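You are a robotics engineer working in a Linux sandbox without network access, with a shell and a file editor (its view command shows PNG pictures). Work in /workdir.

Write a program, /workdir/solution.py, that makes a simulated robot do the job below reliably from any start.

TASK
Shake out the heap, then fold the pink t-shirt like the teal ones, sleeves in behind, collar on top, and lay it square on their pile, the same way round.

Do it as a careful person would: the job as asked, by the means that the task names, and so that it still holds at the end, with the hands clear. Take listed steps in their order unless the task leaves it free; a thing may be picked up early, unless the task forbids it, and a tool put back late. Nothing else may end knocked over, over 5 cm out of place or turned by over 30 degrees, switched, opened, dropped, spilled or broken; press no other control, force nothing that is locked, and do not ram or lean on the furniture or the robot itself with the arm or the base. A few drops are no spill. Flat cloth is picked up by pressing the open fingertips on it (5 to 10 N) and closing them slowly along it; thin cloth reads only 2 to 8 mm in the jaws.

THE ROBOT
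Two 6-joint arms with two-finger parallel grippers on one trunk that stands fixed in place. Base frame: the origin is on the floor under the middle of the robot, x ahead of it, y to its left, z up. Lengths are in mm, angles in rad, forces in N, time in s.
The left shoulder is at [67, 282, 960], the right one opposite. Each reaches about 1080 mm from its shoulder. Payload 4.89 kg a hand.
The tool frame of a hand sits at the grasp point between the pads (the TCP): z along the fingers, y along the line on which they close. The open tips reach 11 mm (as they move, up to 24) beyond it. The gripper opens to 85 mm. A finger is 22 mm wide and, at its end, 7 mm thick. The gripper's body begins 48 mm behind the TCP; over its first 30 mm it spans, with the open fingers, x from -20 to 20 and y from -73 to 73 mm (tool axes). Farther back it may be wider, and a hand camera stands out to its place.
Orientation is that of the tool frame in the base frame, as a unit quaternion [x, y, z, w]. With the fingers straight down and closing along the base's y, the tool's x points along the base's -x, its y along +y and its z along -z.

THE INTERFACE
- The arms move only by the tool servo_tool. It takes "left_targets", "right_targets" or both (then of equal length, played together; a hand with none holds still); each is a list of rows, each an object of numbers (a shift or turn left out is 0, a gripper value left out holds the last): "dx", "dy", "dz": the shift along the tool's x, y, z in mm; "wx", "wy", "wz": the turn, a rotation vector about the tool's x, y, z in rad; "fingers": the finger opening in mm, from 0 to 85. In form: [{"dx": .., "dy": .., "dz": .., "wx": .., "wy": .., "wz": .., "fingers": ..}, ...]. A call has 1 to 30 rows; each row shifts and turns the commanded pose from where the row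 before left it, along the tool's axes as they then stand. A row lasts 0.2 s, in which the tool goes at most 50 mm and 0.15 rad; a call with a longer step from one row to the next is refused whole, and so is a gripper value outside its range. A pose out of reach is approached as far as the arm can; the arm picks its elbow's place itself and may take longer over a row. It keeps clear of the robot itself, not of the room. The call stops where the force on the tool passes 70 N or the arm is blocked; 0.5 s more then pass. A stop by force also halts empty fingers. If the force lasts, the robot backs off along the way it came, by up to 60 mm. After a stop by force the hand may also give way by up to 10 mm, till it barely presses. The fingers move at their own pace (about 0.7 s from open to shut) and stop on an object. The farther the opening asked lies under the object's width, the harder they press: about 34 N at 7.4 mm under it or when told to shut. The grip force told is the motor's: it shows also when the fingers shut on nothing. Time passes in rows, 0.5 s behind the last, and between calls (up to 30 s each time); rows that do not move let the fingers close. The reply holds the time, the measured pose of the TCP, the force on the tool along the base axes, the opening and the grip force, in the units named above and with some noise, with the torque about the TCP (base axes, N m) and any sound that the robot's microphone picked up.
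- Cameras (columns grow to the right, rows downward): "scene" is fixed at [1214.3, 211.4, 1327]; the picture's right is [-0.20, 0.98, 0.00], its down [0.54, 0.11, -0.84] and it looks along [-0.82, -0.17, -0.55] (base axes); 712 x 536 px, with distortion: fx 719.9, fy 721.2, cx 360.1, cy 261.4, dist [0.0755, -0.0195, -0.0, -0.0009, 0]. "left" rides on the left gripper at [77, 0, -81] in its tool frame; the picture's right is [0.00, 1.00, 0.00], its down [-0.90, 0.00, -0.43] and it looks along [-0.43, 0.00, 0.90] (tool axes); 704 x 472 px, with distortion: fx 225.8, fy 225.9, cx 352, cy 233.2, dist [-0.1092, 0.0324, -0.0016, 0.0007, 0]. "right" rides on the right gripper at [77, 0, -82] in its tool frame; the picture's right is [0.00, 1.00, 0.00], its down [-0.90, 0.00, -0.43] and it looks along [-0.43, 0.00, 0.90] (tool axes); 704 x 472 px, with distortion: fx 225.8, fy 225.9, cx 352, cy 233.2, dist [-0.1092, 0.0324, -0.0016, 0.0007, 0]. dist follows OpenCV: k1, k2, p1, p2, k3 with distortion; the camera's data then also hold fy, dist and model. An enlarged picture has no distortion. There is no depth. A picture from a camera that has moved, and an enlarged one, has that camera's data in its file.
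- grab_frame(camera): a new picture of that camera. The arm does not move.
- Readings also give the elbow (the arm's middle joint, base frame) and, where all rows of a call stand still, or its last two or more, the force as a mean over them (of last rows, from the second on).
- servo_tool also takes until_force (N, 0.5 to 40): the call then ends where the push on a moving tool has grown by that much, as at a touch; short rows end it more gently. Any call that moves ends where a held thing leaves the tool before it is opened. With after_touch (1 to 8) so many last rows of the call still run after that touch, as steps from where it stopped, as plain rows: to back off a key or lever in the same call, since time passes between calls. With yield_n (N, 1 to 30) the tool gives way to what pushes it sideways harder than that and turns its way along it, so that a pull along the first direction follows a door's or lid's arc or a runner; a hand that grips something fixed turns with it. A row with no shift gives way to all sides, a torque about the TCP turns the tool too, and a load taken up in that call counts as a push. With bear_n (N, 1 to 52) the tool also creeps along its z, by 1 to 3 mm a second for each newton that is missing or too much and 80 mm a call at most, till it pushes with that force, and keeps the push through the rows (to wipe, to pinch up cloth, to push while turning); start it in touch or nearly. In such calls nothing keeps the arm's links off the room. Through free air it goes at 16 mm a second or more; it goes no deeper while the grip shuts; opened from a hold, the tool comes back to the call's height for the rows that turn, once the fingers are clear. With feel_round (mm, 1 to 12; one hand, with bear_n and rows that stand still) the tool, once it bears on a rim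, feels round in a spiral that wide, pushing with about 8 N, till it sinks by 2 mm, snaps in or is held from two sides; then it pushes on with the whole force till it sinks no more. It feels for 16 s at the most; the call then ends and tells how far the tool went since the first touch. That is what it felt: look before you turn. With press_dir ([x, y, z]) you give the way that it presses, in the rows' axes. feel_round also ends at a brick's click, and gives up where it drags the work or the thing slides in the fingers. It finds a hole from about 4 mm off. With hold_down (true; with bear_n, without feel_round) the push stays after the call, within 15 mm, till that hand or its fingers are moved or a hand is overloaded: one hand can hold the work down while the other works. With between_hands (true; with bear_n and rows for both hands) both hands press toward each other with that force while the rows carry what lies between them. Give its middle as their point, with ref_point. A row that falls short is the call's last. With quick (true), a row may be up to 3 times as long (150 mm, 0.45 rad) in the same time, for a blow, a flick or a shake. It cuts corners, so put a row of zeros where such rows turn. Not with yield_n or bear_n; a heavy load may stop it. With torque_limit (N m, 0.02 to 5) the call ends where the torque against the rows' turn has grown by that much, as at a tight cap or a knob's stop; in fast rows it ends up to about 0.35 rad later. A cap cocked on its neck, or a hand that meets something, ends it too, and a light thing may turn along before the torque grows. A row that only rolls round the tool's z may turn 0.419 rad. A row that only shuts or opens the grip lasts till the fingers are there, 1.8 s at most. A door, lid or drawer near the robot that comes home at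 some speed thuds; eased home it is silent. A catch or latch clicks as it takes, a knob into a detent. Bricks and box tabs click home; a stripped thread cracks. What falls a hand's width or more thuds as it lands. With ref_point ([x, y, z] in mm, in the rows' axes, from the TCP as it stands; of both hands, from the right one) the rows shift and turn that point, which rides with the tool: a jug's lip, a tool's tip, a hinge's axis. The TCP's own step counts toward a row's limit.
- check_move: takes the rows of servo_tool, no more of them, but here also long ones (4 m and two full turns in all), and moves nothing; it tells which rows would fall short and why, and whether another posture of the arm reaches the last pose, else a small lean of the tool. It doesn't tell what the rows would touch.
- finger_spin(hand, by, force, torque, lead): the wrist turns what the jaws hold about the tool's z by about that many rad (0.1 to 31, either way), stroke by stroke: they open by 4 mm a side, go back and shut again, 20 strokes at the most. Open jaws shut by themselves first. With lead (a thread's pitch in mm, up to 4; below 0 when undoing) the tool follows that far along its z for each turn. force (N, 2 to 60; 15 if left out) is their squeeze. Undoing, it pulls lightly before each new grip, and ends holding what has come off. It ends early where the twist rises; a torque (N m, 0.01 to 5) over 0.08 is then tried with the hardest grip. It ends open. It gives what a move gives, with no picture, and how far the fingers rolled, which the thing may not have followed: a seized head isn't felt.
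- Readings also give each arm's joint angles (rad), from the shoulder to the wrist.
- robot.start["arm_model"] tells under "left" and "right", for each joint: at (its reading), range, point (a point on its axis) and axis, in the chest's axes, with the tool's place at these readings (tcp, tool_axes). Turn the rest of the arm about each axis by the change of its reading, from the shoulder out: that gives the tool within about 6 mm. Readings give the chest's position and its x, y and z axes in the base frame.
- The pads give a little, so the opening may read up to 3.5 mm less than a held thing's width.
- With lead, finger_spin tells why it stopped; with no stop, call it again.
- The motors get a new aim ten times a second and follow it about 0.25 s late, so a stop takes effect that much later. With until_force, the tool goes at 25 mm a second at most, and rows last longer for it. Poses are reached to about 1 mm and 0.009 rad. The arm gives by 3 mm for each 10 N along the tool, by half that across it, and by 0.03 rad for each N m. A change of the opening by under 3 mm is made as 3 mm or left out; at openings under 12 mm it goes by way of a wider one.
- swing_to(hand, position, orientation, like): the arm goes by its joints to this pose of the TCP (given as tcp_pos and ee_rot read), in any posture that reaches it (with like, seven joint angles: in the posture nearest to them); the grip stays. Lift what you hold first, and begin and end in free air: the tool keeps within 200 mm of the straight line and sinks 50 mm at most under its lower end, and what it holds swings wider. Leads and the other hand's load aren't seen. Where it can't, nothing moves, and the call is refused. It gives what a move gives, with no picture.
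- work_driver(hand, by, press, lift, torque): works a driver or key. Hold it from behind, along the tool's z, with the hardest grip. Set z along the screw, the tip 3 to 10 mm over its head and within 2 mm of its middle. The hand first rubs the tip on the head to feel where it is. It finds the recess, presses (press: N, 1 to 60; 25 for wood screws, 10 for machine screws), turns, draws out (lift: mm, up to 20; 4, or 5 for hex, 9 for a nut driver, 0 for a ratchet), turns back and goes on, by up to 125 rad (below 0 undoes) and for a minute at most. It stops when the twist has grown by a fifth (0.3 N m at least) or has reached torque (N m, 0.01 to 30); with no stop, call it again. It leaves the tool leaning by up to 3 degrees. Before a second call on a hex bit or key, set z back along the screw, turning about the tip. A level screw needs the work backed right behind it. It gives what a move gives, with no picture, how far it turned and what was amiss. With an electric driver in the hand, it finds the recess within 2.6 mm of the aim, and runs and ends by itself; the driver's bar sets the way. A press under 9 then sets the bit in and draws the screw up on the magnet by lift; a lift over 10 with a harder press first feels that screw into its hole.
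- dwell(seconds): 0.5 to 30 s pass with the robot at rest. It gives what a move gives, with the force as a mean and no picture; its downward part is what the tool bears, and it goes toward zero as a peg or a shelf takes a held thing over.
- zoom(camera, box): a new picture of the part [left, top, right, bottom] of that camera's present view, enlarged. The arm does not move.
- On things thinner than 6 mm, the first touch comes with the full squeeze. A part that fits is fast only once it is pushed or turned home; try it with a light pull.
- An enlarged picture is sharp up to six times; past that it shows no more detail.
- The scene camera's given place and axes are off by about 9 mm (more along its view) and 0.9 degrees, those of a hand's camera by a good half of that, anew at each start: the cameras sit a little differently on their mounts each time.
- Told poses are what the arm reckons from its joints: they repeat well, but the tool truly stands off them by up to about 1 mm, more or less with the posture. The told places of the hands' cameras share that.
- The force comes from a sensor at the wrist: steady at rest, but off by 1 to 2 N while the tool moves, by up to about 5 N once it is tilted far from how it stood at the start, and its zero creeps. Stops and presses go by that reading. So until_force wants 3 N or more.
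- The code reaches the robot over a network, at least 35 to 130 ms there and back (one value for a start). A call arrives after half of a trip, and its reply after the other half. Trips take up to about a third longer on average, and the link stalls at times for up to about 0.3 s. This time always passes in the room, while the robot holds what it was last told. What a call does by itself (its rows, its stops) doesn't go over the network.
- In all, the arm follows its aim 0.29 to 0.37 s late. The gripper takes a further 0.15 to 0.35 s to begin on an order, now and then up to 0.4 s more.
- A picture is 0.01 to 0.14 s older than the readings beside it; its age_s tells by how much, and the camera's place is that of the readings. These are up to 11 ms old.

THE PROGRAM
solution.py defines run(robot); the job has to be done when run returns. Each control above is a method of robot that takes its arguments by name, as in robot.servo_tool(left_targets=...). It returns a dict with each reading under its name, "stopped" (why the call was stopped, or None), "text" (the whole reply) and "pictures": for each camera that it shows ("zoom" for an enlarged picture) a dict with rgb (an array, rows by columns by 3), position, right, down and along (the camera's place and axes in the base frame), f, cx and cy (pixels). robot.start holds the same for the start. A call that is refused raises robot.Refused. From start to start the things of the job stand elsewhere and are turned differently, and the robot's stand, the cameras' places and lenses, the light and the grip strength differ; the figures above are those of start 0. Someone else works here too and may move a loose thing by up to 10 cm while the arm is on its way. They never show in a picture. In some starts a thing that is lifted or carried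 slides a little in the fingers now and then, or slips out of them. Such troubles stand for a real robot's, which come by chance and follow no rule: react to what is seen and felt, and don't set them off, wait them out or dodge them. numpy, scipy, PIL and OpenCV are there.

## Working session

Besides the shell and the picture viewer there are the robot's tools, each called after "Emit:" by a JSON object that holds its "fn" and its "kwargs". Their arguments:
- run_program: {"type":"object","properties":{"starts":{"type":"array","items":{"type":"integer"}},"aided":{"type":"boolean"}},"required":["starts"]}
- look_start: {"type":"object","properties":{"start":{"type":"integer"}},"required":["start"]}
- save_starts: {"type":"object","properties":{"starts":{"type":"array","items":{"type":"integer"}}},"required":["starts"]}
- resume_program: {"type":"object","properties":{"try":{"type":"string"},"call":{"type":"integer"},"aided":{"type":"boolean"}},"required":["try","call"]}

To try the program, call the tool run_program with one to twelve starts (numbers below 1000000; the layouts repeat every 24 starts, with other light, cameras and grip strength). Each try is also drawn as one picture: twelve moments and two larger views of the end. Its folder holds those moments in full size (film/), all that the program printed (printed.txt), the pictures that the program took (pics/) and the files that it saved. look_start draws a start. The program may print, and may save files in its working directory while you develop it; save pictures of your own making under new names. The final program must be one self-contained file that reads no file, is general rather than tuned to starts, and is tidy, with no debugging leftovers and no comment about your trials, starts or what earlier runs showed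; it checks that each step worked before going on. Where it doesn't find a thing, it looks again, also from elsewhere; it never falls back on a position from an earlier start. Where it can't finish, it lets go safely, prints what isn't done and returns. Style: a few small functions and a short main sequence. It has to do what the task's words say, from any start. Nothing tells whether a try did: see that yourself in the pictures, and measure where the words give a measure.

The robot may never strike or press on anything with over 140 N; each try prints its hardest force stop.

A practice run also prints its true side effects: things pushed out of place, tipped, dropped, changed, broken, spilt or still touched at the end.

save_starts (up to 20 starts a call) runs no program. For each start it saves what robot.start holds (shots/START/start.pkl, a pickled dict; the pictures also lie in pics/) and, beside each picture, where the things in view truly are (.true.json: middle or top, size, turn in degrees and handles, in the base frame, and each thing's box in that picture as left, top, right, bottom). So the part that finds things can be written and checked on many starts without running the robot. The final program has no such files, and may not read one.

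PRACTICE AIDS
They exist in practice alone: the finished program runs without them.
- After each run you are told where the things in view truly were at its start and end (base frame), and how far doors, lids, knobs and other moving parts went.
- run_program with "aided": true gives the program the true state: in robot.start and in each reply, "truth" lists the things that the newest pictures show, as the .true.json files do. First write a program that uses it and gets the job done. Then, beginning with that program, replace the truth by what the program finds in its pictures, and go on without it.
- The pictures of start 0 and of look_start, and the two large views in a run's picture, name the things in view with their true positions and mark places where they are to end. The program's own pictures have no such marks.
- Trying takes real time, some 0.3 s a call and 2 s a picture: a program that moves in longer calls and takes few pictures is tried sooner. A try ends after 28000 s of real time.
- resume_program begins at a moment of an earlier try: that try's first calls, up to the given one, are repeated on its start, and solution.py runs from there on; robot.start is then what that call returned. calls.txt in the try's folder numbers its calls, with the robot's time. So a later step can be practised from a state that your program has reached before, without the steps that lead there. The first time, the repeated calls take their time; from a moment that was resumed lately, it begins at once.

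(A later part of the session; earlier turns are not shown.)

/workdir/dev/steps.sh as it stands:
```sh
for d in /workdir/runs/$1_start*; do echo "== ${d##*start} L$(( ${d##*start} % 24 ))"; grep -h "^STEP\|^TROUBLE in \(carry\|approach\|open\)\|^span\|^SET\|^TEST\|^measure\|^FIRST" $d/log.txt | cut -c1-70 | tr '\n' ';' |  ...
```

Emit:
{"fn": "run_program", "kwargs": {"starts": [1250,1252,1253,1254,1255,1258,1260,1261,1262,1264,1266,1268]}}

```text
start 1250: the program ran to its end; ended at 416 s after 193 calls; force stops 0; side effects: none; picture: runs/032_start1250/film.png
truly, at the start (base frame, mm): pink t-shirt middle [687.0, -231.0, 773.0], its own corners (two of the hem, then the upper outer ends) [[669.0, -137.0, 746.0], [646.0, -224.0, 742.0], [612.0, -307.0, 742.0], [782.0, -198.0, 741.0]], the middle of its top edge [717.0, -323.0, 755.0], 23% lying open; folded teal t-shirt middle [697.0, 137.0, 779.0], turned 174.0 degrees; folded teal t-shirt middle [691.0, 132.0, 759.0], turned 172.0 degrees; laundry board middle [692.0, 131.0, 744.0], turned 173.0 degrees
truly, at the end (base frame, mm): pink t-shirt middle [754.0, -1.0, 764.0], its own corners (two of the hem, then the upper outer ends) [[593.0, -112.0, 744.0], [599.0, 63.0, 763.0], [756.0, 213.0, 796.0], [909.0, -121.0, 758.0]], the middle of its top edge [897.0, 40.0, 743.0], 74% lying open; folded teal t-shirt middle [712.0, 144.0, 779.0], turned 178.0 degrees; folded teal t-shirt middle [693.0, 129.0, 759.0], turned 171.0 degrees; laundry board middle [697.0, 131.0, 744.0], turned 172.0 degrees
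Not done: test cap

start 1252: the program ran to its end; ended at 434 s after 259 calls; force stops 0; side effects: none; picture: runs/032_start1252/film.png
truly, at the start (base frame, mm): pink t-shirt middle [619.0, -5.0, 773.0], its own corners (two of the hem, then the upper outer ends) [[562.0, 71.0, 746.0], [579.0, -16.0, 742.0], [586.0, -106.0, 742.0], [690.0, 68.0, 741.0]], the middle of its top edge [687.0, -73.0, 755.0], 22% lying open; folded teal t-shirt middle [647.0, 456.0, 779.0], turned -176.0 degrees; folded teal t-shirt middle [642.0, 450.0, 759.0], turned -179.0 degrees
truly, at the end (base frame, mm): pink t-shirt middle [633.0, 458.0, 801.0], its own corners (two of the hem, then the upper outer ends) [[673.0, 367.0, 790.0], [612.0, 356.0, 794.0], [599.0, 484.0, 799.0], [699.0, 438.0, 798.0]], the middle of its top edge [629.0, 372.0, 797.0], 28% lying open; folded teal t-shirt middle [647.0, 476.0, 779.0], turned -178.0 degrees; folded teal t-shirt middle [642.0, 450.0, 759.0], turned -179.0 degrees; laundry board middle [643.0, 449.0, 744.0], turned -178.0 degrees

start 1253: the program ran to its end; ended at 458 s after 253 calls; force stops 0; side effects: none; picture: runs/032_start1253/film.png
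truly, at the start (base frame, mm): pink t-shirt middle [744.0, 71.0, 773.0], its own corners (two of the hem, then the upper outer ends) [[741.0, 167.0, 746.0], [704.0, 86.0, 742.0], [657.0, 9.0, 742.0], [843.0, 89.0, 741.0]], the middle of its top edge [759.0, -24.0, 755.0], 23% lying open
truly, at the end (base frame, mm): pink t-shirt middle [695.0, 484.0, 802.0], its own corners (two of the hem, then the upper outer ends) [[718.0, 385.0, 799.0], [653.0, 383.0, 803.0], [671.0, 517.0, 794.0], [743.0, 506.0, 803.0]], the middle of its top edge [689.0, 398.0, 796.0], 28% lying open; folded teal t-shirt middle [702.0, 478.0, 779.0], turned -177.0 degrees; folded teal t-shirt middle [696.0, 472.0, 759.0], turned -180.0 degrees; laundry board middle [697.0, 471.0, 744.0], turned -179.0 degrees

start 1254: the program ran to its end; ended at 398 s after 235 calls; force stops 0; side effects: none; picture: runs/032_start1254/film.png
truly, at the start (base frame, mm): pink t-shirt middle [595.0, -149.0, 773.0], its own corners (two of the hem, then the upper outer ends) [[578.0, -55.0, 746.0], [554.0, -141.0, 742.0], [520.0, -225.0, 742.0], [691.0, -116.0, 741.0]], the middle of its top edge [626.0, -241.0, 755.0], 23% lying open; folded teal t-shirt middle [551.0, 271.0, 779.0], turned -178.0 degrees; folded teal t-shirt middle [546.0, 264.0, 759.0], turned 179.0 degrees; laundry board middle [547.0, 264.0, 744.0], turned -179.0 degrees
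truly, at the end (base frame, mm): pink t-shirt middle [548.0, 273.0, 802.0], its own corners (two of the hem, then the upper outer ends) [[583.0, 178.0, 799.0], [527.0, 175.0, 805.0], [531.0, 276.0, 795.0], [604.0, 319.0, 801.0]], the middle of its top edge [534.0, 178.0, 804.0], 29% lying open; folded teal t-shirt middle [551.0, 271.0, 779.0], turned -178.0 degrees; folded teal t-shirt middle [546.0, 264.0, 759.0], turned 179.0 degrees; laundry board middle [547.0, 264.0, 744.0], turned -179.0 degrees

start 1255: the program ran to its end; ended at 395 s after 221 calls; force stops 0; side effects: none; picture: runs/032_start1255/film.png
truly, at the start (base frame, mm): pink t-shirt middle [410.0, 272.0, 773.0], its own corners (two of the hem, then the upper outer ends) [[400.0, 367.0, 746.0], [369.0, 284.0, 742.0], [328.0, 203.0, 742.0], [508.0, 297.0, 741.0]], the middle of its top edge [432.0, 178.0, 755.0], 23% lying open; folded teal t-shirt middle [388.0, 658.0, 779.0], turned 176.0 degrees; folded teal t-shirt middle [382.0, 653.0, 759.0], turned 173.0 degrees; laundry board middle [383.0, 652.0, 744.0], turned 175.0 degrees
truly, at the end (base frame, mm): pink t-shirt middle [377.0, 666.0, 802.0], its own corners (two of the hem, then the upper outer ends) [[380.0, 559.0, 800.0], [340.0, 571.0, 800.0], [313.0, 716.0, 798.0], [407.0, 688.0, 799.0]], the middle of its top edge [365.0, 579.0, 797.0], 26% lying open; folded teal t-shirt middle [388.0, 659.0, 779.0], turned 176.0 degrees; folded teal t-shirt middle [382.0, 653.0, 759.0], turned 173.0 degrees; laundry board middle [383.0, 652.0, 744.0], turned 175.0 degrees

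start 1258: the program ran to its end; ended at 417 s after 222 calls; force stops 0; side effects: none; picture: runs/032_start1258/film.png
truly, at the start (base frame, mm): pink t-shirt middle [680.0, 30.0, 773.0], its own corners (two of the hem, then the upper outer ends) [[683.0, 125.0, 746.0], [641.0, 47.0, 742.0], [589.0, -27.0, 742.0], [780.0, 41.0, 741.0]], the middle of its top edge [689.0, -66.0, 755.0], 22% lying open; folded teal t-shirt middle [635.0, 398.0, 779.0], turned -177.0 degrees; folded teal t-shirt middle [630.0, 391.0, 759.0], turned 180.0 degrees; laundry board middle [631.0, 391.0, 744.0], turned -179.0 degrees
truly, at the end (base frame, mm): pink t-shirt middle [652.0, 170.0, 757.0], its own corners (two of the hem, then the upper outer ends) [[887.0, 147.0, 750.0], [684.0, 42.0, 745.0], [539.0, 189.0, 760.0], [618.0, 81.0, 742.0]], the middle of its top edge [535.0, 230.0, 753.0], 34% lying open
Not done: test cap

start 1260: the program ran to its end; ended at 466 s after 262 calls; force stops 0; side effects: none; picture: runs/032_start1260/film.png
truly, at the start (base frame, mm): pink t-shirt middle [625.0, -133.0, 773.0], its own corners (two of the hem, then the upper outer ends) [[635.0, -38.0, 746.0], [587.0, -113.0, 742.0], [531.0, -183.0, 742.0], [726.0, -128.0, 741.0]], the middle of its top edge [627.0, -229.0, 755.0], 22% lying open; folded teal t-shirt middle [642.0, 265.0, 779.0], turned 175.0 degrees; folded teal t-shirt middle [636.0, 259.0, 759.0], turned 172.0 degrees; laundry board middle [637.0, 259.0, 744.0], turned 174.0 degrees
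truly, at the end (base frame, mm): pink t-shirt middle [632.0, 258.0, 803.0], its own corners (two of the hem, then the upper outer ends) [[650.0, 181.0, 799.0], [591.0, 190.0, 805.0], [669.0, 255.0, 799.0], [688.0, 194.0, 798.0]], the middle of its top edge [604.0, 167.0, 789.0], 26% lying open; folded teal t-shirt middle [642.0, 265.0, 779.0], turned 175.0 degrees; folded teal t-shirt middle [636.0, 259.0, 759.0], turned 172.0 degrees; laundry board middle [637.0, 259.0, 744.0], turned 174.0 degrees

start 1261: the program ran to its end; ended at 379 s after 216 calls; force stops 0; side effects: none; picture: runs/032_start1261/film.png
truly, at the start (base frame, mm): pink t-shirt middle [754.0, 69.0, 773.0], its own corners (two of the hem, then the upper outer ends) [[765.0, 164.0, 746.0], [717.0, 90.0, 742.0], [659.0, 20.0, 742.0], [855.0, 72.0, 741.0]], the middle of its top edge [755.0, -27.0, 755.0], 23% lying open; folded teal t-shirt middle [697.0, 472.0, 779.0], turned 172.0 degrees; folded teal t-shirt middle [690.0, 467.0, 759.0], turned 170.0 degrees
truly, at the end (base frame, mm): pink t-shirt middle [685.0, 479.0, 802.0], its own corners (two of the hem, then the upper outer ends) [[688.0, 374.0, 803.0], [623.0, 386.0, 806.0], [668.0, 520.0, 796.0], [731.0, 465.0, 799.0]], the middle of its top edge [656.0, 405.0, 796.0], 29% lying open; folded teal t-shirt middle [697.0, 472.0, 779.0], turned 172.0 degrees; folded teal t-shirt middle [691.0, 467.0, 759.0], turned 170.0 degrees; laundry board middle [692.0, 466.0, 744.0], turned 171.0 degrees

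start 1262: the program ran to its end; ended at 298 s after 184 calls; force stops 1, the hardest at 70 N; side effects: none; picture: runs/032_start1262/film.png
truly, at the start (base frame, mm): pink t-shirt middle [663.0, 39.0, 773.0], its own corners (two of the hem, then the upper outer ends) [[622.0, 126.0, 746.0], [621.0, 37.0, 742.0], [609.0, -52.0, 742.0], [747.0, 95.0, 741.0]], the middle of its top edge [715.0, -42.0, 755.0], 23% lying open; folded teal t-shirt middle [684.0, 434.0, 779.0], turned -179.0 degrees; folded teal t-shirt middle [679.0, 428.0, 759.0], turned 178.0 degrees; laundry board middle [680.0, 428.0, 744.0], turned 180.0 degrees
truly, at the end (base frame, mm): pink t-shirt middle [684.0, 435.0, 802.0], its own corners (two of the hem, then the upper outer ends) [[702.0, 338.0, 799.0], [643.0, 341.0, 806.0], [707.0, 412.0, 798.0], [753.0, 446.0, 800.0]], the middle of its top edge [683.0, 346.0, 804.0], 28% lying open; folded teal t-shirt middle [684.0, 434.0, 779.0], turned -179.0 degrees; folded teal t-shirt middle [679.0, 428.0, 759.0], turned 178.0 degrees; laundry board middle [680.0, 428.0, 744.0], turned 180.0 degrees

start 1264: the program ran to its end; ended at 309 s after 174 calls; force stops 0; side effects: none; picture: runs/032_start1264/film.png
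truly, at the start (base frame, mm): pink t-shirt middle [615.0, -207.0, 773.0], its own corners (two of the hem, then the upper outer ends) [[626.0, -112.0, 746.0], [578.0, -187.0, 742.0], [520.0, -256.0, 742.0], [716.0, -203.0, 741.0]], the middle of its top edge [616.0, -303.0, 755.0], 23% lying open; folded teal t-shirt middle [557.0, 240.0, 779.0], turned 170.0 degrees; folded teal t-shirt middle [551.0, 235.0, 759.0], turned 167.0 degrees; laundry board middle [552.0, 234.0, 744.0], turned 169.0 degrees
truly, at the end (base frame, mm): pink t-shirt middle [548.0, 249.0, 804.0], its own corners (two of the hem, then the upper outer ends) [[559.0, 157.0, 794.0], [491.0, 168.0, 794.0], [551.0, 296.0, 795.0], [626.0, 258.0, 804.0]], the middle of its top edge [511.0, 160.0, 807.0], 31% lying open; folded teal t-shirt middle [557.0, 240.0, 779.0], turned 170.0 degrees; folded teal t-shirt middle [551.0, 235.0, 759.0], turned 167.0 degrees; laundry board middle [552.0, 234.0, 744.0], turned 169.0 degrees

start 1266: the program ran to its end; ended at 425 s after 168 calls; force stops 0; side effects: none; picture: runs/032_start1266/film.png
truly, at the start (base frame, mm): pink t-shirt middle [843.0, 124.0, 773.0], its own corners (two of the hem, then the upper outer ends) [[809.0, 214.0, 746.0], [801.0, 125.0, 742.0], [782.0, 37.0, 742.0], [931.0, 174.0, 741.0]], the middle of its top edge [888.0, 40.0, 755.0], 22% lying open; folded teal t-shirt middle [809.0, 571.0, 779.0], turned 177.0 degrees; folded teal t-shirt middle [803.0, 565.0, 759.0], turned 174.0 degrees; laundry board middle [804.0, 565.0, 744.0], turned 176.0 degrees
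truly, at the end (base frame, mm): pink t-shirt middle [750.0, 323.0, 739.0], its own corners (two of the hem, then the upper outer ends) [[872.0, 146.0, 743.0], [644.0, 196.0, 697.0], [606.0, 345.0, 650.0], [976.0, 391.0, 746.0]], the middle of its top edge [765.0, 289.0, 746.0], 58% lying open
Not done: test cap

start 1268: the program ran to its end; ended at 403 s after 239 calls; force stops 1, the hardest at 70 N; side effects: none; picture: runs/032_start1268/film.png
truly, at the start (base frame, mm): pink t-shirt middle [420.0, 11.0, 773.0], its own corners (two of the hem, then the upper outer ends) [[425.0, 106.0, 746.0], [382.0, 28.0, 742.0], [330.0, -45.0, 742.0], [521.0, 22.0, 741.0]], the middle of its top edge [429.0, -85.0, 755.0], 23% lying open; folded teal t-shirt middle [456.0, 429.0, 779.0], turned -178.0 degrees; folded teal t-shirt middle [451.0, 423.0, 759.0], turned 179.0 degrees; laundry board middle [452.0, 422.0, 744.0], turned -179.0 degrees
truly, at the end (base frame, mm): pink t-shirt middle [488.0, 91.0, 756.0], its own corners (two of the hem, then the upper outer ends) [[459.0, -24.0, 744.0], [330.0, 95.0, 742.0], [360.0, 142.0, 782.0], [691.0, 110.0, 745.0]], the middle of its top edge [519.0, 54.0, 760.0], 39% lying open; folded teal t-shirt middle [456.0, 429.0, 779.0], turned -178.0 degrees; folded teal t-shirt middle [451.0, 423.0, 759.0], turned 179.0 degrees; laundry board middle [452.0, 422.0, 744.0], turned -179.0 degrees
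Not done: test cap
```

```bash
cd /workdir; cp -r src src_032; python dev/score.py 032; sh dev/steps.sh 032; python dev/looks.py 32 -t smooth,placed -c 6 -H 150 -r 1.0
```

```text
1250 L2  drop=('left', 4) cap=1
1252 L4  | again 187x175 fill 0.95 out  4 print 120 | placed 192x186 fill 0.92 out  6 print 123 turn -4.4 edges collar   2 fold  -2 far -10 near  23 drop=('right', 4) cap=1
1253 L5  | again 184x182 fill 0.95 out  5 print 126 | placed 194x187 fill 0.96 out  3 print 126 turn -4.7 edges collar   6 fold  -2 far  -2 near  15 drop=('left', 6) cap=1
1254 L6  | again 192x186 fill 0.91 out  3 print 114 | placed 193x204 fill 0.88 out 12 print 122 turn -1.7 edges collar   4 fold  -9 far  18 near   8 drop=('right', 4) cap=1
1255 L7  | again 190x173 fill 0.95 out  2 print 126 | placed 202x169 fill 0.95 out  2 print 128 turn -5.9 edges collar  11 fold   3 far -12 near  12 drop=('left', 4) cap=1
1258 L10 drop=('right', 6) cap=1
1260 L12 | again 177x168 fill 0.94 out  5 print   0 | placed 190x174 fill 0.93 out  8 print 122 turn -1.0 edges collar   9 fold -17 far -13 near   7 drop=('left', 4) cap=1
1261 L13 | again 194x181 fill 0.94 out  4 print 125 | placed 197x179 fill 0.95 out  3 print 126 turn -6.4 edges collar  11 fold   2 far -11 near  19 drop=('right', 4) cap=1
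1262 L14 | again 184x181 fill 0.95 out  2 print 126 | placed 193x190 fill 0.95 out  2 print 128 turn -5.2 edges collar   7 fold  -5 far   4 near  12 drop=('left', 6) cap=1
1264 L16 | again 198x207 fill 0.90 out  5 print 129 | placed 197x201 fill 0.90 out  5 print 126 turn -3.4 edges collar  10 fold  -6 far   3 near  17 drop=('right', 4) cap=1
1266 L18 drop=('left', 4) cap=1
1268 L20 drop=('right', 6) cap=1
== 1250 L2
SH;span 429;[ 681 -350] 73.5 L 279 W 292 all 460 ;spread;TEST OPENS left;span 310;SET DOWN right [ 734 -209] clear 187;a hand lost the cloth;SH;span 331;SET DOWN left [ 699 -165] clear 160;a hand lost the cloth;SH;SET DOWN right [ 734 -209] clear 187;a hand lost the cloth;SH;span 389;SH;OOR;SH;span 309;SH;span 381;SH;span 287;[ 817 -104] 252.0 L 320 W 296 all 302 ;spread;FIRST [ 739 -170] rel 10;TROUBLE in open_out : the shirt is not shaken out flat;[ 817 -104] 252.0 L 320 W 297 all 302 ;spread;FIRST [ 739 -170] rel 10;span 310;
== 1252 L4
SH;span 409;[618  -9] 71.0 L 288 W 298 all 454 ;spread;TEST OPENS right;span 310;SET DOWN left [762  83] clear 234;a hand lost the cloth;SH;span 266;SH;span 381;SH;span 350;SH;span 383;SH;span 410;SH;span 439;SH;span 399;[628 -23] 77.0 L 296 W 293 all 435 ;spread;span 288;TROUBLE in open_out : the shirt is not shaken out flat;[ 728 -138] 91.0 L 394 W 288 all 374 flat;fold_sides;[ 757 -136] 90.5 L 392 W 227 all 269 ;[ 728 -138] 90.5 L 394 W 170 all 174 ;fold_in_half;tuck_in;lay_on_pile;
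== 1253 L5
SH;TEST OPENS left;span 444;SET DOWN right [731  97] clear 194;a hand lost the cloth;SH;SET DOWN left [810 120] clear 218;a hand lost the cloth;SH;span 287;SH;span 334;SH;span 371;SH;span 382;SH;span 278;the cloth could not be carried all the way;SH;span 426;SH;span 427;[686   0] 76.5 L 277 W 292 all 467 ;spread;span 289;TROUBLE in open_out : the shirt is not shaken out flat;[759 -99] 92.0 L 391 W 287 all 360 flat;fold_sides;[789 -98] 91.5 L 391 W 226 all 256 ;[ 761 -101] 92.0 L 394 W 170 all 174 ;fold_in_half;tuck_in;lay_on_pile;
== 1254 L6
SH;span 442;[ 577 -255] 73.0 L 280 W 294 all 476 ;spread;TEST OPENS right;span 310;SET DOWN left [676 -87] clear 217;a hand lost the cloth;SH;span 287;[602 -10] 264.0 L 230 W 283 all 301 ;spread;span 310;[ 609 -283] 84.5 L 235 W 301 all 314 ;spread;span 284;SH;span 320;SH;span 315;SH;span 421;[ 585 -284] 86.0 L 286 W 287 all 433 ;spread;span 281;[ 616 -299] 89.5 L 393 W 288 all 400 flat;fold_sides;[ 645 -301] 88.0 L 392 W 224 all 262 ;[ 618 -300] 88.0 L 390 W 174 all 178 ;fold_in_half;tuck_in;lay_on_pile;
== 1255 L7
SH;span 425;[410 117] 79.5 L 289 W 301 all 461 ;spread;TEST OPENS left;span 310;SET DOWN right [455 290] clear 201;a hand lost the cloth;SH;span 427;SET DOWN left [717 308] clear 218;a hand lost the cloth;SH;span 332;SH;span 440;SH;span 411;[450 120] 88.0 L 270 W 290 all 467 ;spread;span 289;[426  95] 86.5 L 399 W 295 all 425 flat;fold_sides;[457  90] 84.0 L 401 W 225 all 266 ;[426  94] 85.5 L 401 W 161 all 166 ;fold_in_half;tuck_in;lay_on_pile;
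== 1258 L10
SH;TEST OPENS right;span 444;SET DOWN left [786  40] clear 199;a hand lost the cloth;SH;span 277;SH;span 319;SH;span 354;SH;span 370;SH;span 355;SH;span 369;SH;span 359;SH;span 371;SH;span 372;TROUBLE in open_out : the shirt is not shaken out flat;SH;span 374;SH;span 385;
== 1260 L12
SH;span 418;[ 656 -272] 80.5 L 284 W 301 all 464 ;spread;TEST OPENS left;span 310;SET DOWN right [ 703 -103] clear 201;a hand lost the cloth;SH;span 281;SH;span 403;SH;span 281;SH;span 284;SH;span 318;SH;span 444;[ 657 -293] 83.5 L 295 W 300 all 469 ;spread;span 287;SH;span 393;TROUBLE in open_out : the shirt is not shaken out flat;[ 639 -266] 80.5 L 292 W 303 all 459 ;spread;span 295;[ 682 -304] 85.5 L 392 W 298 all 426 flat;fold_sides;[ 717 -308] 85.0 L 393 W 225 all 265 ;[ 686 -306] 86.0 L 391 W 164 all 166 ;fold_in_half;the cloth could not be carried all the way;[ 689 -304] 89.5 L 358 W 165 all 169 ;tuck_in;lay_on_pile;
== 1261 L13
SH;span 417;[669 -21] 69.5 L 274 W 290 all 459 ;spread;TEST OPENS right;span 310;SET DOWN left [821 108] clear 199;a hand lost the cloth;SH;span 306;SH;span 341;SH;span 385;SH;span 362;SH;span 362;[745 -38] 79.5 L 260 W 287 all 398 ;spread;span 288;[759 -88] 91.5 L 382 W 287 all 374 flat;fold_sides;[790 -88] 90.5 L 383 W 223 all 264 ;[763 -90] 91.5 L 383 W 166 all 168 ;fold_in_half;tuck_in;lay_on_pile;
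== 1262 L14
SH;TEST OPENS left;span 444;SET DOWN right [724  94] clear 188;a hand lost the cloth;SH;SET DOWN left [824  95] clear 197;a hand lost the cloth;SH;span 291;SH;SH;span 430;[704 -58] 79.5 L 289 W 297 all 473 ;spread;span 298;[ 762 -111] 90.5 L 394 W 294 all 410 flat;fold_sides;[ 793 -111] 90.5 L 394 W 233 all 273 ;[ 763 -111] 91.5 L 393 W 173 all 175 ;fold_in_half;tuck_in;lay_on_pile;
== 1264 L16
SH;span 427;[ 592 -326] 83.0 L 289 W 292 all 461 ;spread;TEST OPENS right;span 310;SET DOWN left [ 603 -136] clear 212;a hand lost the cloth;SH;span 439;SH;span 444;SH;span 441;[ 604 -307] 81.0 L 304 W 283 all 475 ;spread;span 263;[ 611 -344] 88.0 L 384 W 273 all 410 flat;fold_sides;[ 632 -357] 87.0 L 395 W 225 all 301 ;[ 606 -357] 87.0 L 396 W 176 all 184 ;fold_in_half;tuck_in;lay_on_pile;
== 1266 L18
SH;span 432;[950 134] 165.5 L 293 W 301 all 470 ;spread;FIRST [792 130] rel 5;OOR;[919 210] 168.0 L 291 W 301 all 393 ;spread;FIRST [792 130] rel 5;OOR;[930 138] 168.0 L 298 W 299 all 431 ;SH;span 444;SH;span 372;[925 102] 164.0 L 278 W 291 all 426 ;spread;FIRST [792 130] rel 5;OOR;[928 177] 164.5 L 292 W 289 all 438 ;spread;FIRST [792 130] rel 5;OOR;[930 110] 167.0 L 285 W 290 all 412 ;SH;span 422;SH;OOR;SH;span 370;TROUBLE in open_out : the shirt is not shaken out flat;
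== 1268 L20
SH;TEST OPENS right;span 444;SET DOWN left [739  71] clear 218;a hand lost the cloth;SH;span 279;SH;span 359;SH;span 351;SH;span 351;SH;span 364;SH;span 376;SH;span 371;SH;span 325;SET DOWN left [739  71] clear 218;a hand lost the cloth;SH;span 292;TROUBLE in open_out : the shirt is not shaken out flat;SH;span 334;SH;span 377;SH;span 383;
```

View /tmp/m.png

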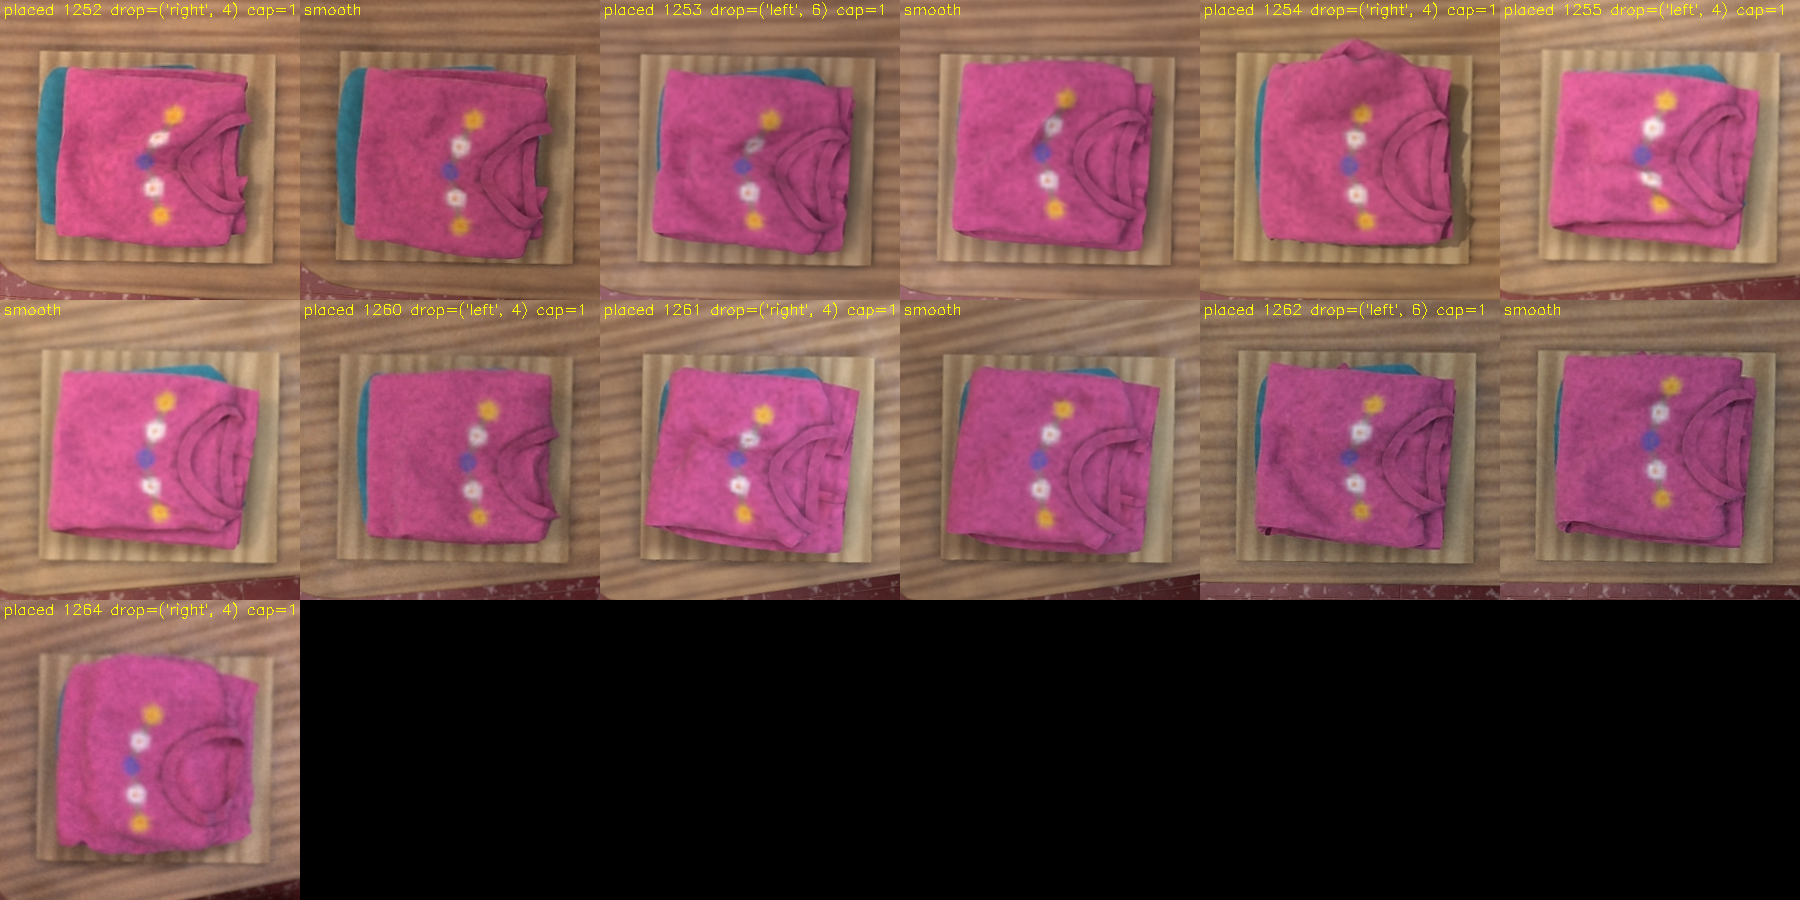

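```bash
cd /workdir; python dev/score.py 032 >> /tmp/sc.txt; grep placed /tmp/sc.txt | sed 's/| again.*| placed//' | sort -k2,2V -k1,1n | cut -c1-110; grep -v "^[0-9]* t \|^[0-9]* zoom\|^[0-9]* grab\|glance\|undist" runs/032_start1266/log.txt | cut -c1-250 | head -60
```

```text
1152 L0   191x193 fill 0.91 out  6 print 124 turn  0.2 edges collar  -9 fold   1 far   1 near  11 
1176 L0   193x199 fill 0.91 out  6 print 126 turn -2.8 edges collar -17 fold   9 far   7 near  16 
1224 L0   187x178 fill 0.93 out  7 print 128 turn -1.7 edges collar -19 fold   8 far  -6 near   5 
1153 L1   186x170 fill 0.94 out  4 print 122 turn  3.9 edges collar  -7 fold  -0 far   3 near  -6 
1177 L1   200x185 fill 0.90 out  6 print 121 turn  8.4 edges collar   9 fold   5 far  -2 near  13 
1225 L1   192x170 fill 0.94 out  4 print 125 turn  7.3 edges collar   4 fold   4 far   5 near  -7 
1154 L2   190x178 fill 0.91 out  2 print  94 turn  4.1 edges collar  -6 fold   2 far   8 near  -7 
1178 L2   188x174 fill 0.93 out  3 print 122 turn -1.0 edges collar   5 fold -16 far  14 near -18 drop=('left'
1155 L3   196x190 fill 0.92 out  5 print 119 turn -2.1 edges collar  -9 fold   7 far  -1 near  12 
1179 L3   192x184 fill 0.92 out  2 print 125 turn  1.7 edges collar  -5 fold  -0 far  -7 near   9 drop=('right
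1227 L3   202x184 fill 0.91 out  2 print  64 turn -6.7 edges collar   1 fold   6 far  -6 near  13 
1156 L4   187x167 fill 0.96 out  1 print 121 turn -1.0 edges collar -13 fold   2 far -14 near   2 
1180 L4   194x181 fill 0.95 out  1 print 122 turn  2.0 edges collar  -5 fold   3 far  -3 near   4 
1252 L4   192x186 fill 0.92 out  6 print 123 turn -4.4 edges collar   2 fold  -2 far -10 near  23 drop=('right
1157 L5   197x202 fill 0.91 out  9 print 126 turn  1.9 edges collar  -7 fold   8 far  11 near  10 
1181 L5   200x203 fill 0.91 out  5 print 120 turn  1.3 edges collar  -2 fold   5 far   9 near  14 
1253 L5   194x187 fill 0.96 out  3 print 126 turn -4.7 edges collar   6 fold  -2 far  -2 near  15 drop=('left'
1158 L6   189x174 fill 0.96 out  2 print 131 turn -2.1 edges collar  -5 fold  -4 far  -8 near   3 
1182 L6   189x178 fill 0.95 out  5 print 123 turn  0.7 edges collar  -7 fold  -2 far  -7 near   6 
1254 L6   193x204 fill 0.88 out 12 print 122 turn -1.7 edges collar   4 fold  -9 far  18 near   8 drop=('right
1159 L7   194x173 fill 0.94 out  2 print 117 turn -7.5 edges collar   2 fold   3 far -18 near  19 
1231 L7   191x180 fill 0.93 out  3 print 124 turn -0.0 edges collar  -7 fold  -0 far  -8 near   8 
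1255 L7   202x169 fill 0.95 out  2 print 128 turn -5.9 edges collar  11 fold   3 far -12 near  12 drop=('left'
1160 L8   189x190 fill 0.92 out  5 print 126 turn -2.0 edges collar -12 fold   5 far   0 near  13 
1232 L8   199x176 fill 0.93 out  4 print 120 turn -5.0 edges collar  -3 fold   8 far  -2 near  10 
1161 L9   192x188 fill 0.89 out  9 print 117 turn -3.8 edges collar -10 fold   5 far  -6 near  16 
1185 L9   192x189 fill 0.94 out  5 print 123 turn -3.6 edges collar  -7 fold   3 far  -1 near  12 
1233 L9   199x177 fill 0.97 out  2 print 126 turn -3.9 edges collar  -2 fold   5 far  -7 near  12 
1162 L10  191x195 fill 0.91 out  6 print 129 turn -3.9 edges collar  -6 fold   3 far  -6 near  23 
1186 L10  202x197 fill 0.94 out  2 print 129 turn -3.3 edges collar  -1 fold  12 far   2 near  20 
1163 L11  195x201 fill 0.94 out  2 print 123 turn -0.9 edges collar -15 fold  11 far   9 near  14 
1187 L11  195x189 fill 0.95 out  2 print 119 turn -2.9 edges collar   1 fold   2 far  -3 near  14 
1235 L11  195x189 fill 0.93 out  4 print 120 turn -0.8 edges collar -14 fold  10 far   3 near   6 
1164 L12  199x187 fill 0.94 out  4 print 125 turn  1.3 edges collar   5 fold  -3 far   5 near   2 
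1260 L12  190x174 fill 0.93 out  8 print 122 turn -1.0 edges collar   9 fold -17 far -13 near   7 drop=('left'
1165 L13  189x173 fill 0.95 out  2 print 126 turn  5.3 edges collar  -6 fold   8 far  -5 near  -0 
1261 L13  197x179 fill 0.95 out  3 print 126 turn -6.4 edges collar  11 fold   2 far -11 near  19 drop=('right
1166 L14  194x176 fill 0.95 out  1 print 126 turn -0.9 edges collar  -2 fold  -2 far  -5 near   2 
1262 L14  193x190 fill 0.95 out  2 print 128 turn -5.2 edges collar   7 fold  -5 far   4 near  12 drop=('left'
1167 L15  200x183 fill 0.91 out  8 print 120 turn  4.7 edges collar  12 fold  -5 far   6 near  -3 
1239 L15  199x173 fill 0.91 out 12 print 126 turn  2.1 edges collar   3 fold  -1 far  -1 near  -4 
1168 L16  199x185 fill 0.93 out  3 print 127 turn -0.4 edges collar   1 fold  -1 far  -1 near   6 
1264 L16  197x201 fill 0.90 out  5 print 126 turn -3.4 edges collar  10 fold  -6 far   3 near  17 drop=('right
1169 L17  196x184 fill 0.94 out  2 print 130 turn -2.5 edges collar   1 fold   1 far  -1 near   9 
1170 L18  197x195 fill 0.92 out  2 print 129 turn  3.0 edges collar   2 fold  -1 far  13 near   4 
1242 L18  193x174 fill 0.92 out  3 print 118 turn -0.7 edges collar -12 fold   6 far -16 near  10 
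1171 L19  197x182 fill 0.95 out  2 print 125 turn -1.5 edges collar  -1 fold   1 far  -4 near   7 
1172 L20  194x180 fill 0.91 out 13 print 129 turn -1.5 edges collar  -5 fold   1 far  -7 near   9 
1173 L21  197x175 fill 0.90 out 15 print 126 turn  0.7 edges collar   0 fold  -2 far   3 near  -8 
1245 L21  189x166 fill 0.93 out  7 print 127 turn  0.3 edges collar  -6 fold  -4 far  -3 near -11 
1174 L22  201x180 fill 0.93 out  3 print 123 turn  1.0 edges collar   3 fold   1 far  -0 near   1 
1246 L22  195x187 fill 0.87 out  7 print 125 turn  6.1 edges collar  -9 fold  12 far   2 near   2 
1175 L23  191x183 fill 0.95 out  2 print 123 turn -2.0 edges collar  -3 fold  -3 far  -4 near  10 
1247 L23  192x173 fill 0.93 out  3 print 124 turn -1.0 edges collar  -6 fold  -1 far  -5 near  -1 
variant drop=('left', 4) cap=1
search (760, array([841.89569991, 128.5663312 ]), array([803.71157495, 573.14800759]))
shift left [3.4 6.6]
felt 788.0
felt 739.5
LOOK pile 17 at 807 574 772 0.000 area 32798 print 577 left
PILE [804.9 570.4] 87.0 [200. 186.]
LOOK start 20 at 852 128 737 -0.052 area 28320 print 0 left
RIM [[1303, 214], [1269, 588], [1266, 615], [1263, 636], [1257, 666], [1248, 702], [1230, 756], [1221, 777], [1212, 795], [1206, 801], [1197, 804], [1074, 804], [732, 801], [711, 798], [702, 795], [681, 783], [672, 777], [654, 759], [645, 741], [639,
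LANE [990  90] 137 rel 50
LOOK start 23 at 853 129 739 0.821 area 30042 print 0 left
STEP shake_out
FIRST [883 155] rel 80
MOVE cost 3.0 [('r', [792, 53], [649, 9], 'lean0.4', 'twist0.00'), ('l', [924, 170], [737, 389], 'lean0.2', 'twist0.00')]
span 432
LOOK laid 38 at 802 201 739 0.821 area 92056 print 0 left
measure [950 134] 165.5 L 293 W 301 all 470 
STEP spread
FIRST [792 130] rel 5
MOVE cost 578.6 [('r', [904, 15], [663, 141], 'lean0.6', 'twist0.00'), ('l', [958, 264], [919, 151], 'lean0.4', 'twist-0.35')]
TROUBLE in approach : the cloth cannot be taken where it lies
TROUBLE in pinch : the cloth cannot be taken where it lies
TROUBLE in spread : the cloth cannot be taken where it lies
MOVE cost 0.0 [('l', [869, 298], [835, 371], 'lean0.0', 'twist0.00'), ('r', [659, 114], [626, 186], 'lean0.0', 'twist0.00')]
LOOK flat 50 at 778 261 739 0.821 area 81798 print 0 left
measure [919 210] 168.0 L 291 W 301 all 393 
STEP spread
FIRST [792 130] rel 5
MOVE cost 577.2 [('r', [877, 90], [663, 141], 'lean0.6', 'twist0.00'), ('l', [922, 340], [919, 151], 'lean0.2', 'twist0.00')]
TROUBLE in approach : the cloth cannot be taken where it lies
TROUBLE in pinch : the cloth cannot be taken where it lies
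TROUBLE in spread : the cloth cannot be taken where it lies
MOVE cost 0.8 [('r', [687, 128], [696, 49], 'lean0.4', 'twist0.00'), ('l', [900, 117], [910, 38], 'lean0.2', 'twist0.00')]
LOOK flat 62 at 784 208 739 0.821 area 90645 print 0 left
measure [930 138] 168.0 L 298 W 299 all 431 
STEP shake_out
FIRST [883 155] rel 80
MOVE cost 14.6 [('r', [716, 392], [649, 9], 'lean0.8', 'twist-0.50'), ('l', [882, 23], [737, 389], 'lean0.4', 'twist-0.50')]
route legs 2
span 444
LOOK laid 78 at 794 201 739 0.821 area 72542 print 0 left
STEP shake_out
FIRST [883 155] rel 80
MOVE cost 2.5 [('r', [659, 38], [649, 9], 'lean0.0', 'twist0.00'), ('l', [933, 229], [737, 389], 'lean0.2', 'twist0.00')]
span 372
LOOK laid 94 at 796 183 739 0.821 area 84341 print 0 left
measure [925 102] 164.0 L 278 W 291 all 426 
STEP spread
FIRST [792 130] rel 5
MOVE cost 577.1 [('r', [850, 9], [663, 153], 'lean0.2', 'twist-0.00'), ('l', [948, 227], [919, 151], 'lean0.4', 'twist-0.35')]
TROUBLE in approach : the cloth cannot be taken where it lies
TROUBLE in pinch : the cloth cannot be taken where it lies
TROUBLE in spread : the cloth cannot be taken where it lies
MOVE cost 1.1 [('l', [900, 242], [899, 322], 'lean0.0', 'twist0.00'), ('r', [688, 270], [687, 350], 'lean0.4', 'twist0.00')]
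LOOK flat 111 at 797 234 739 0.821 area 87381 print 0 left
measure [928 177] 164.5 L 292 W 289 all 438 
STEP spread
FIRST [792 130] rel 5
MOVE cost 577.3 [('r', [868, 61], [663, 141], 'lean0.4', 'twist0.00'), ('l', [948, 312], [919, 151], 'lean0.4', 'twist-0.35')]
TROUBLE in approach : the cloth cannot be taken where it lies
```

```bash
cd /workdir; python dev/looks.py 32 10 -t start,laid,flat -r 2.0 -H 300 -c 6
```

```text
(no output)
```

View /tmp/m.png

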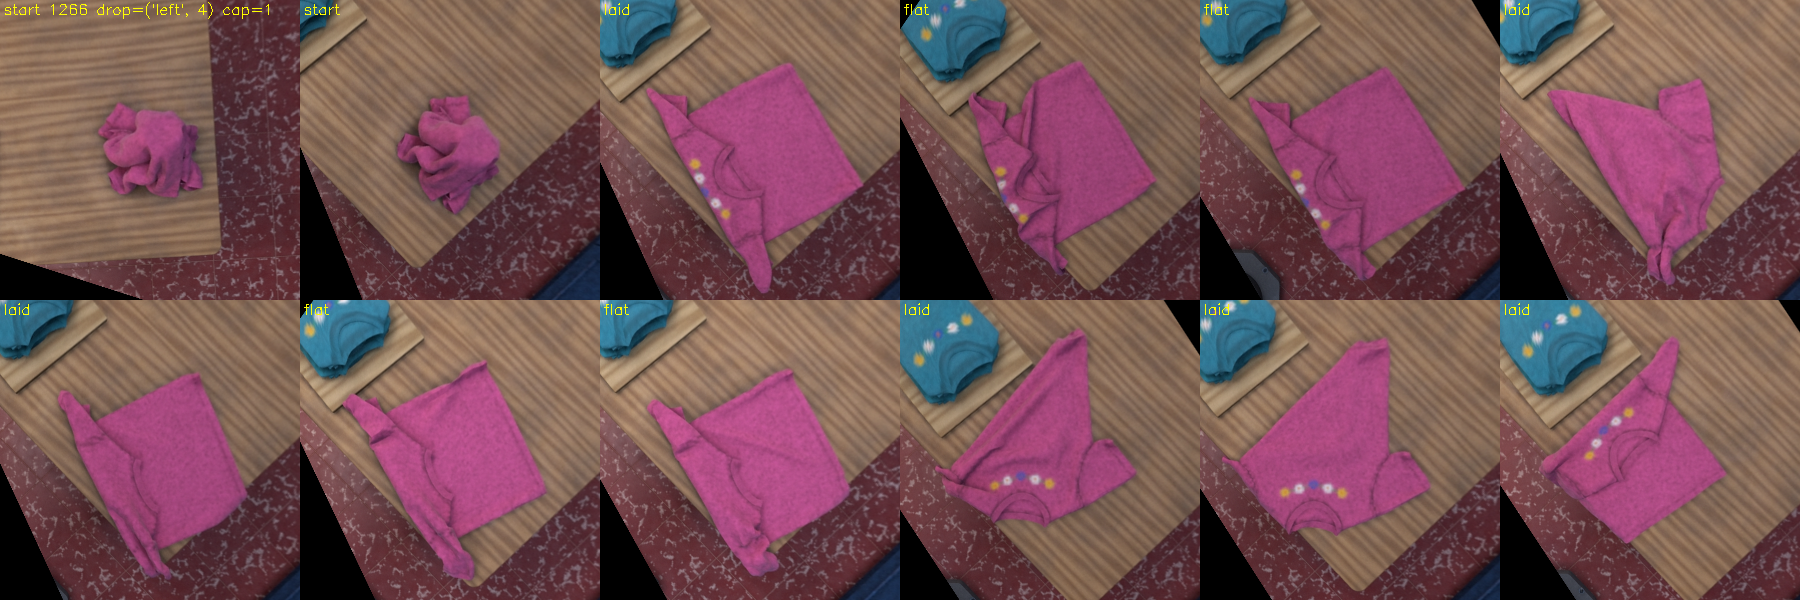

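```bash
cd /workdir; python dev/looks.py 32 0 5 11 -t laid,flat -r 2.6 -H 290 -c 8
```

```text
(no output)
```

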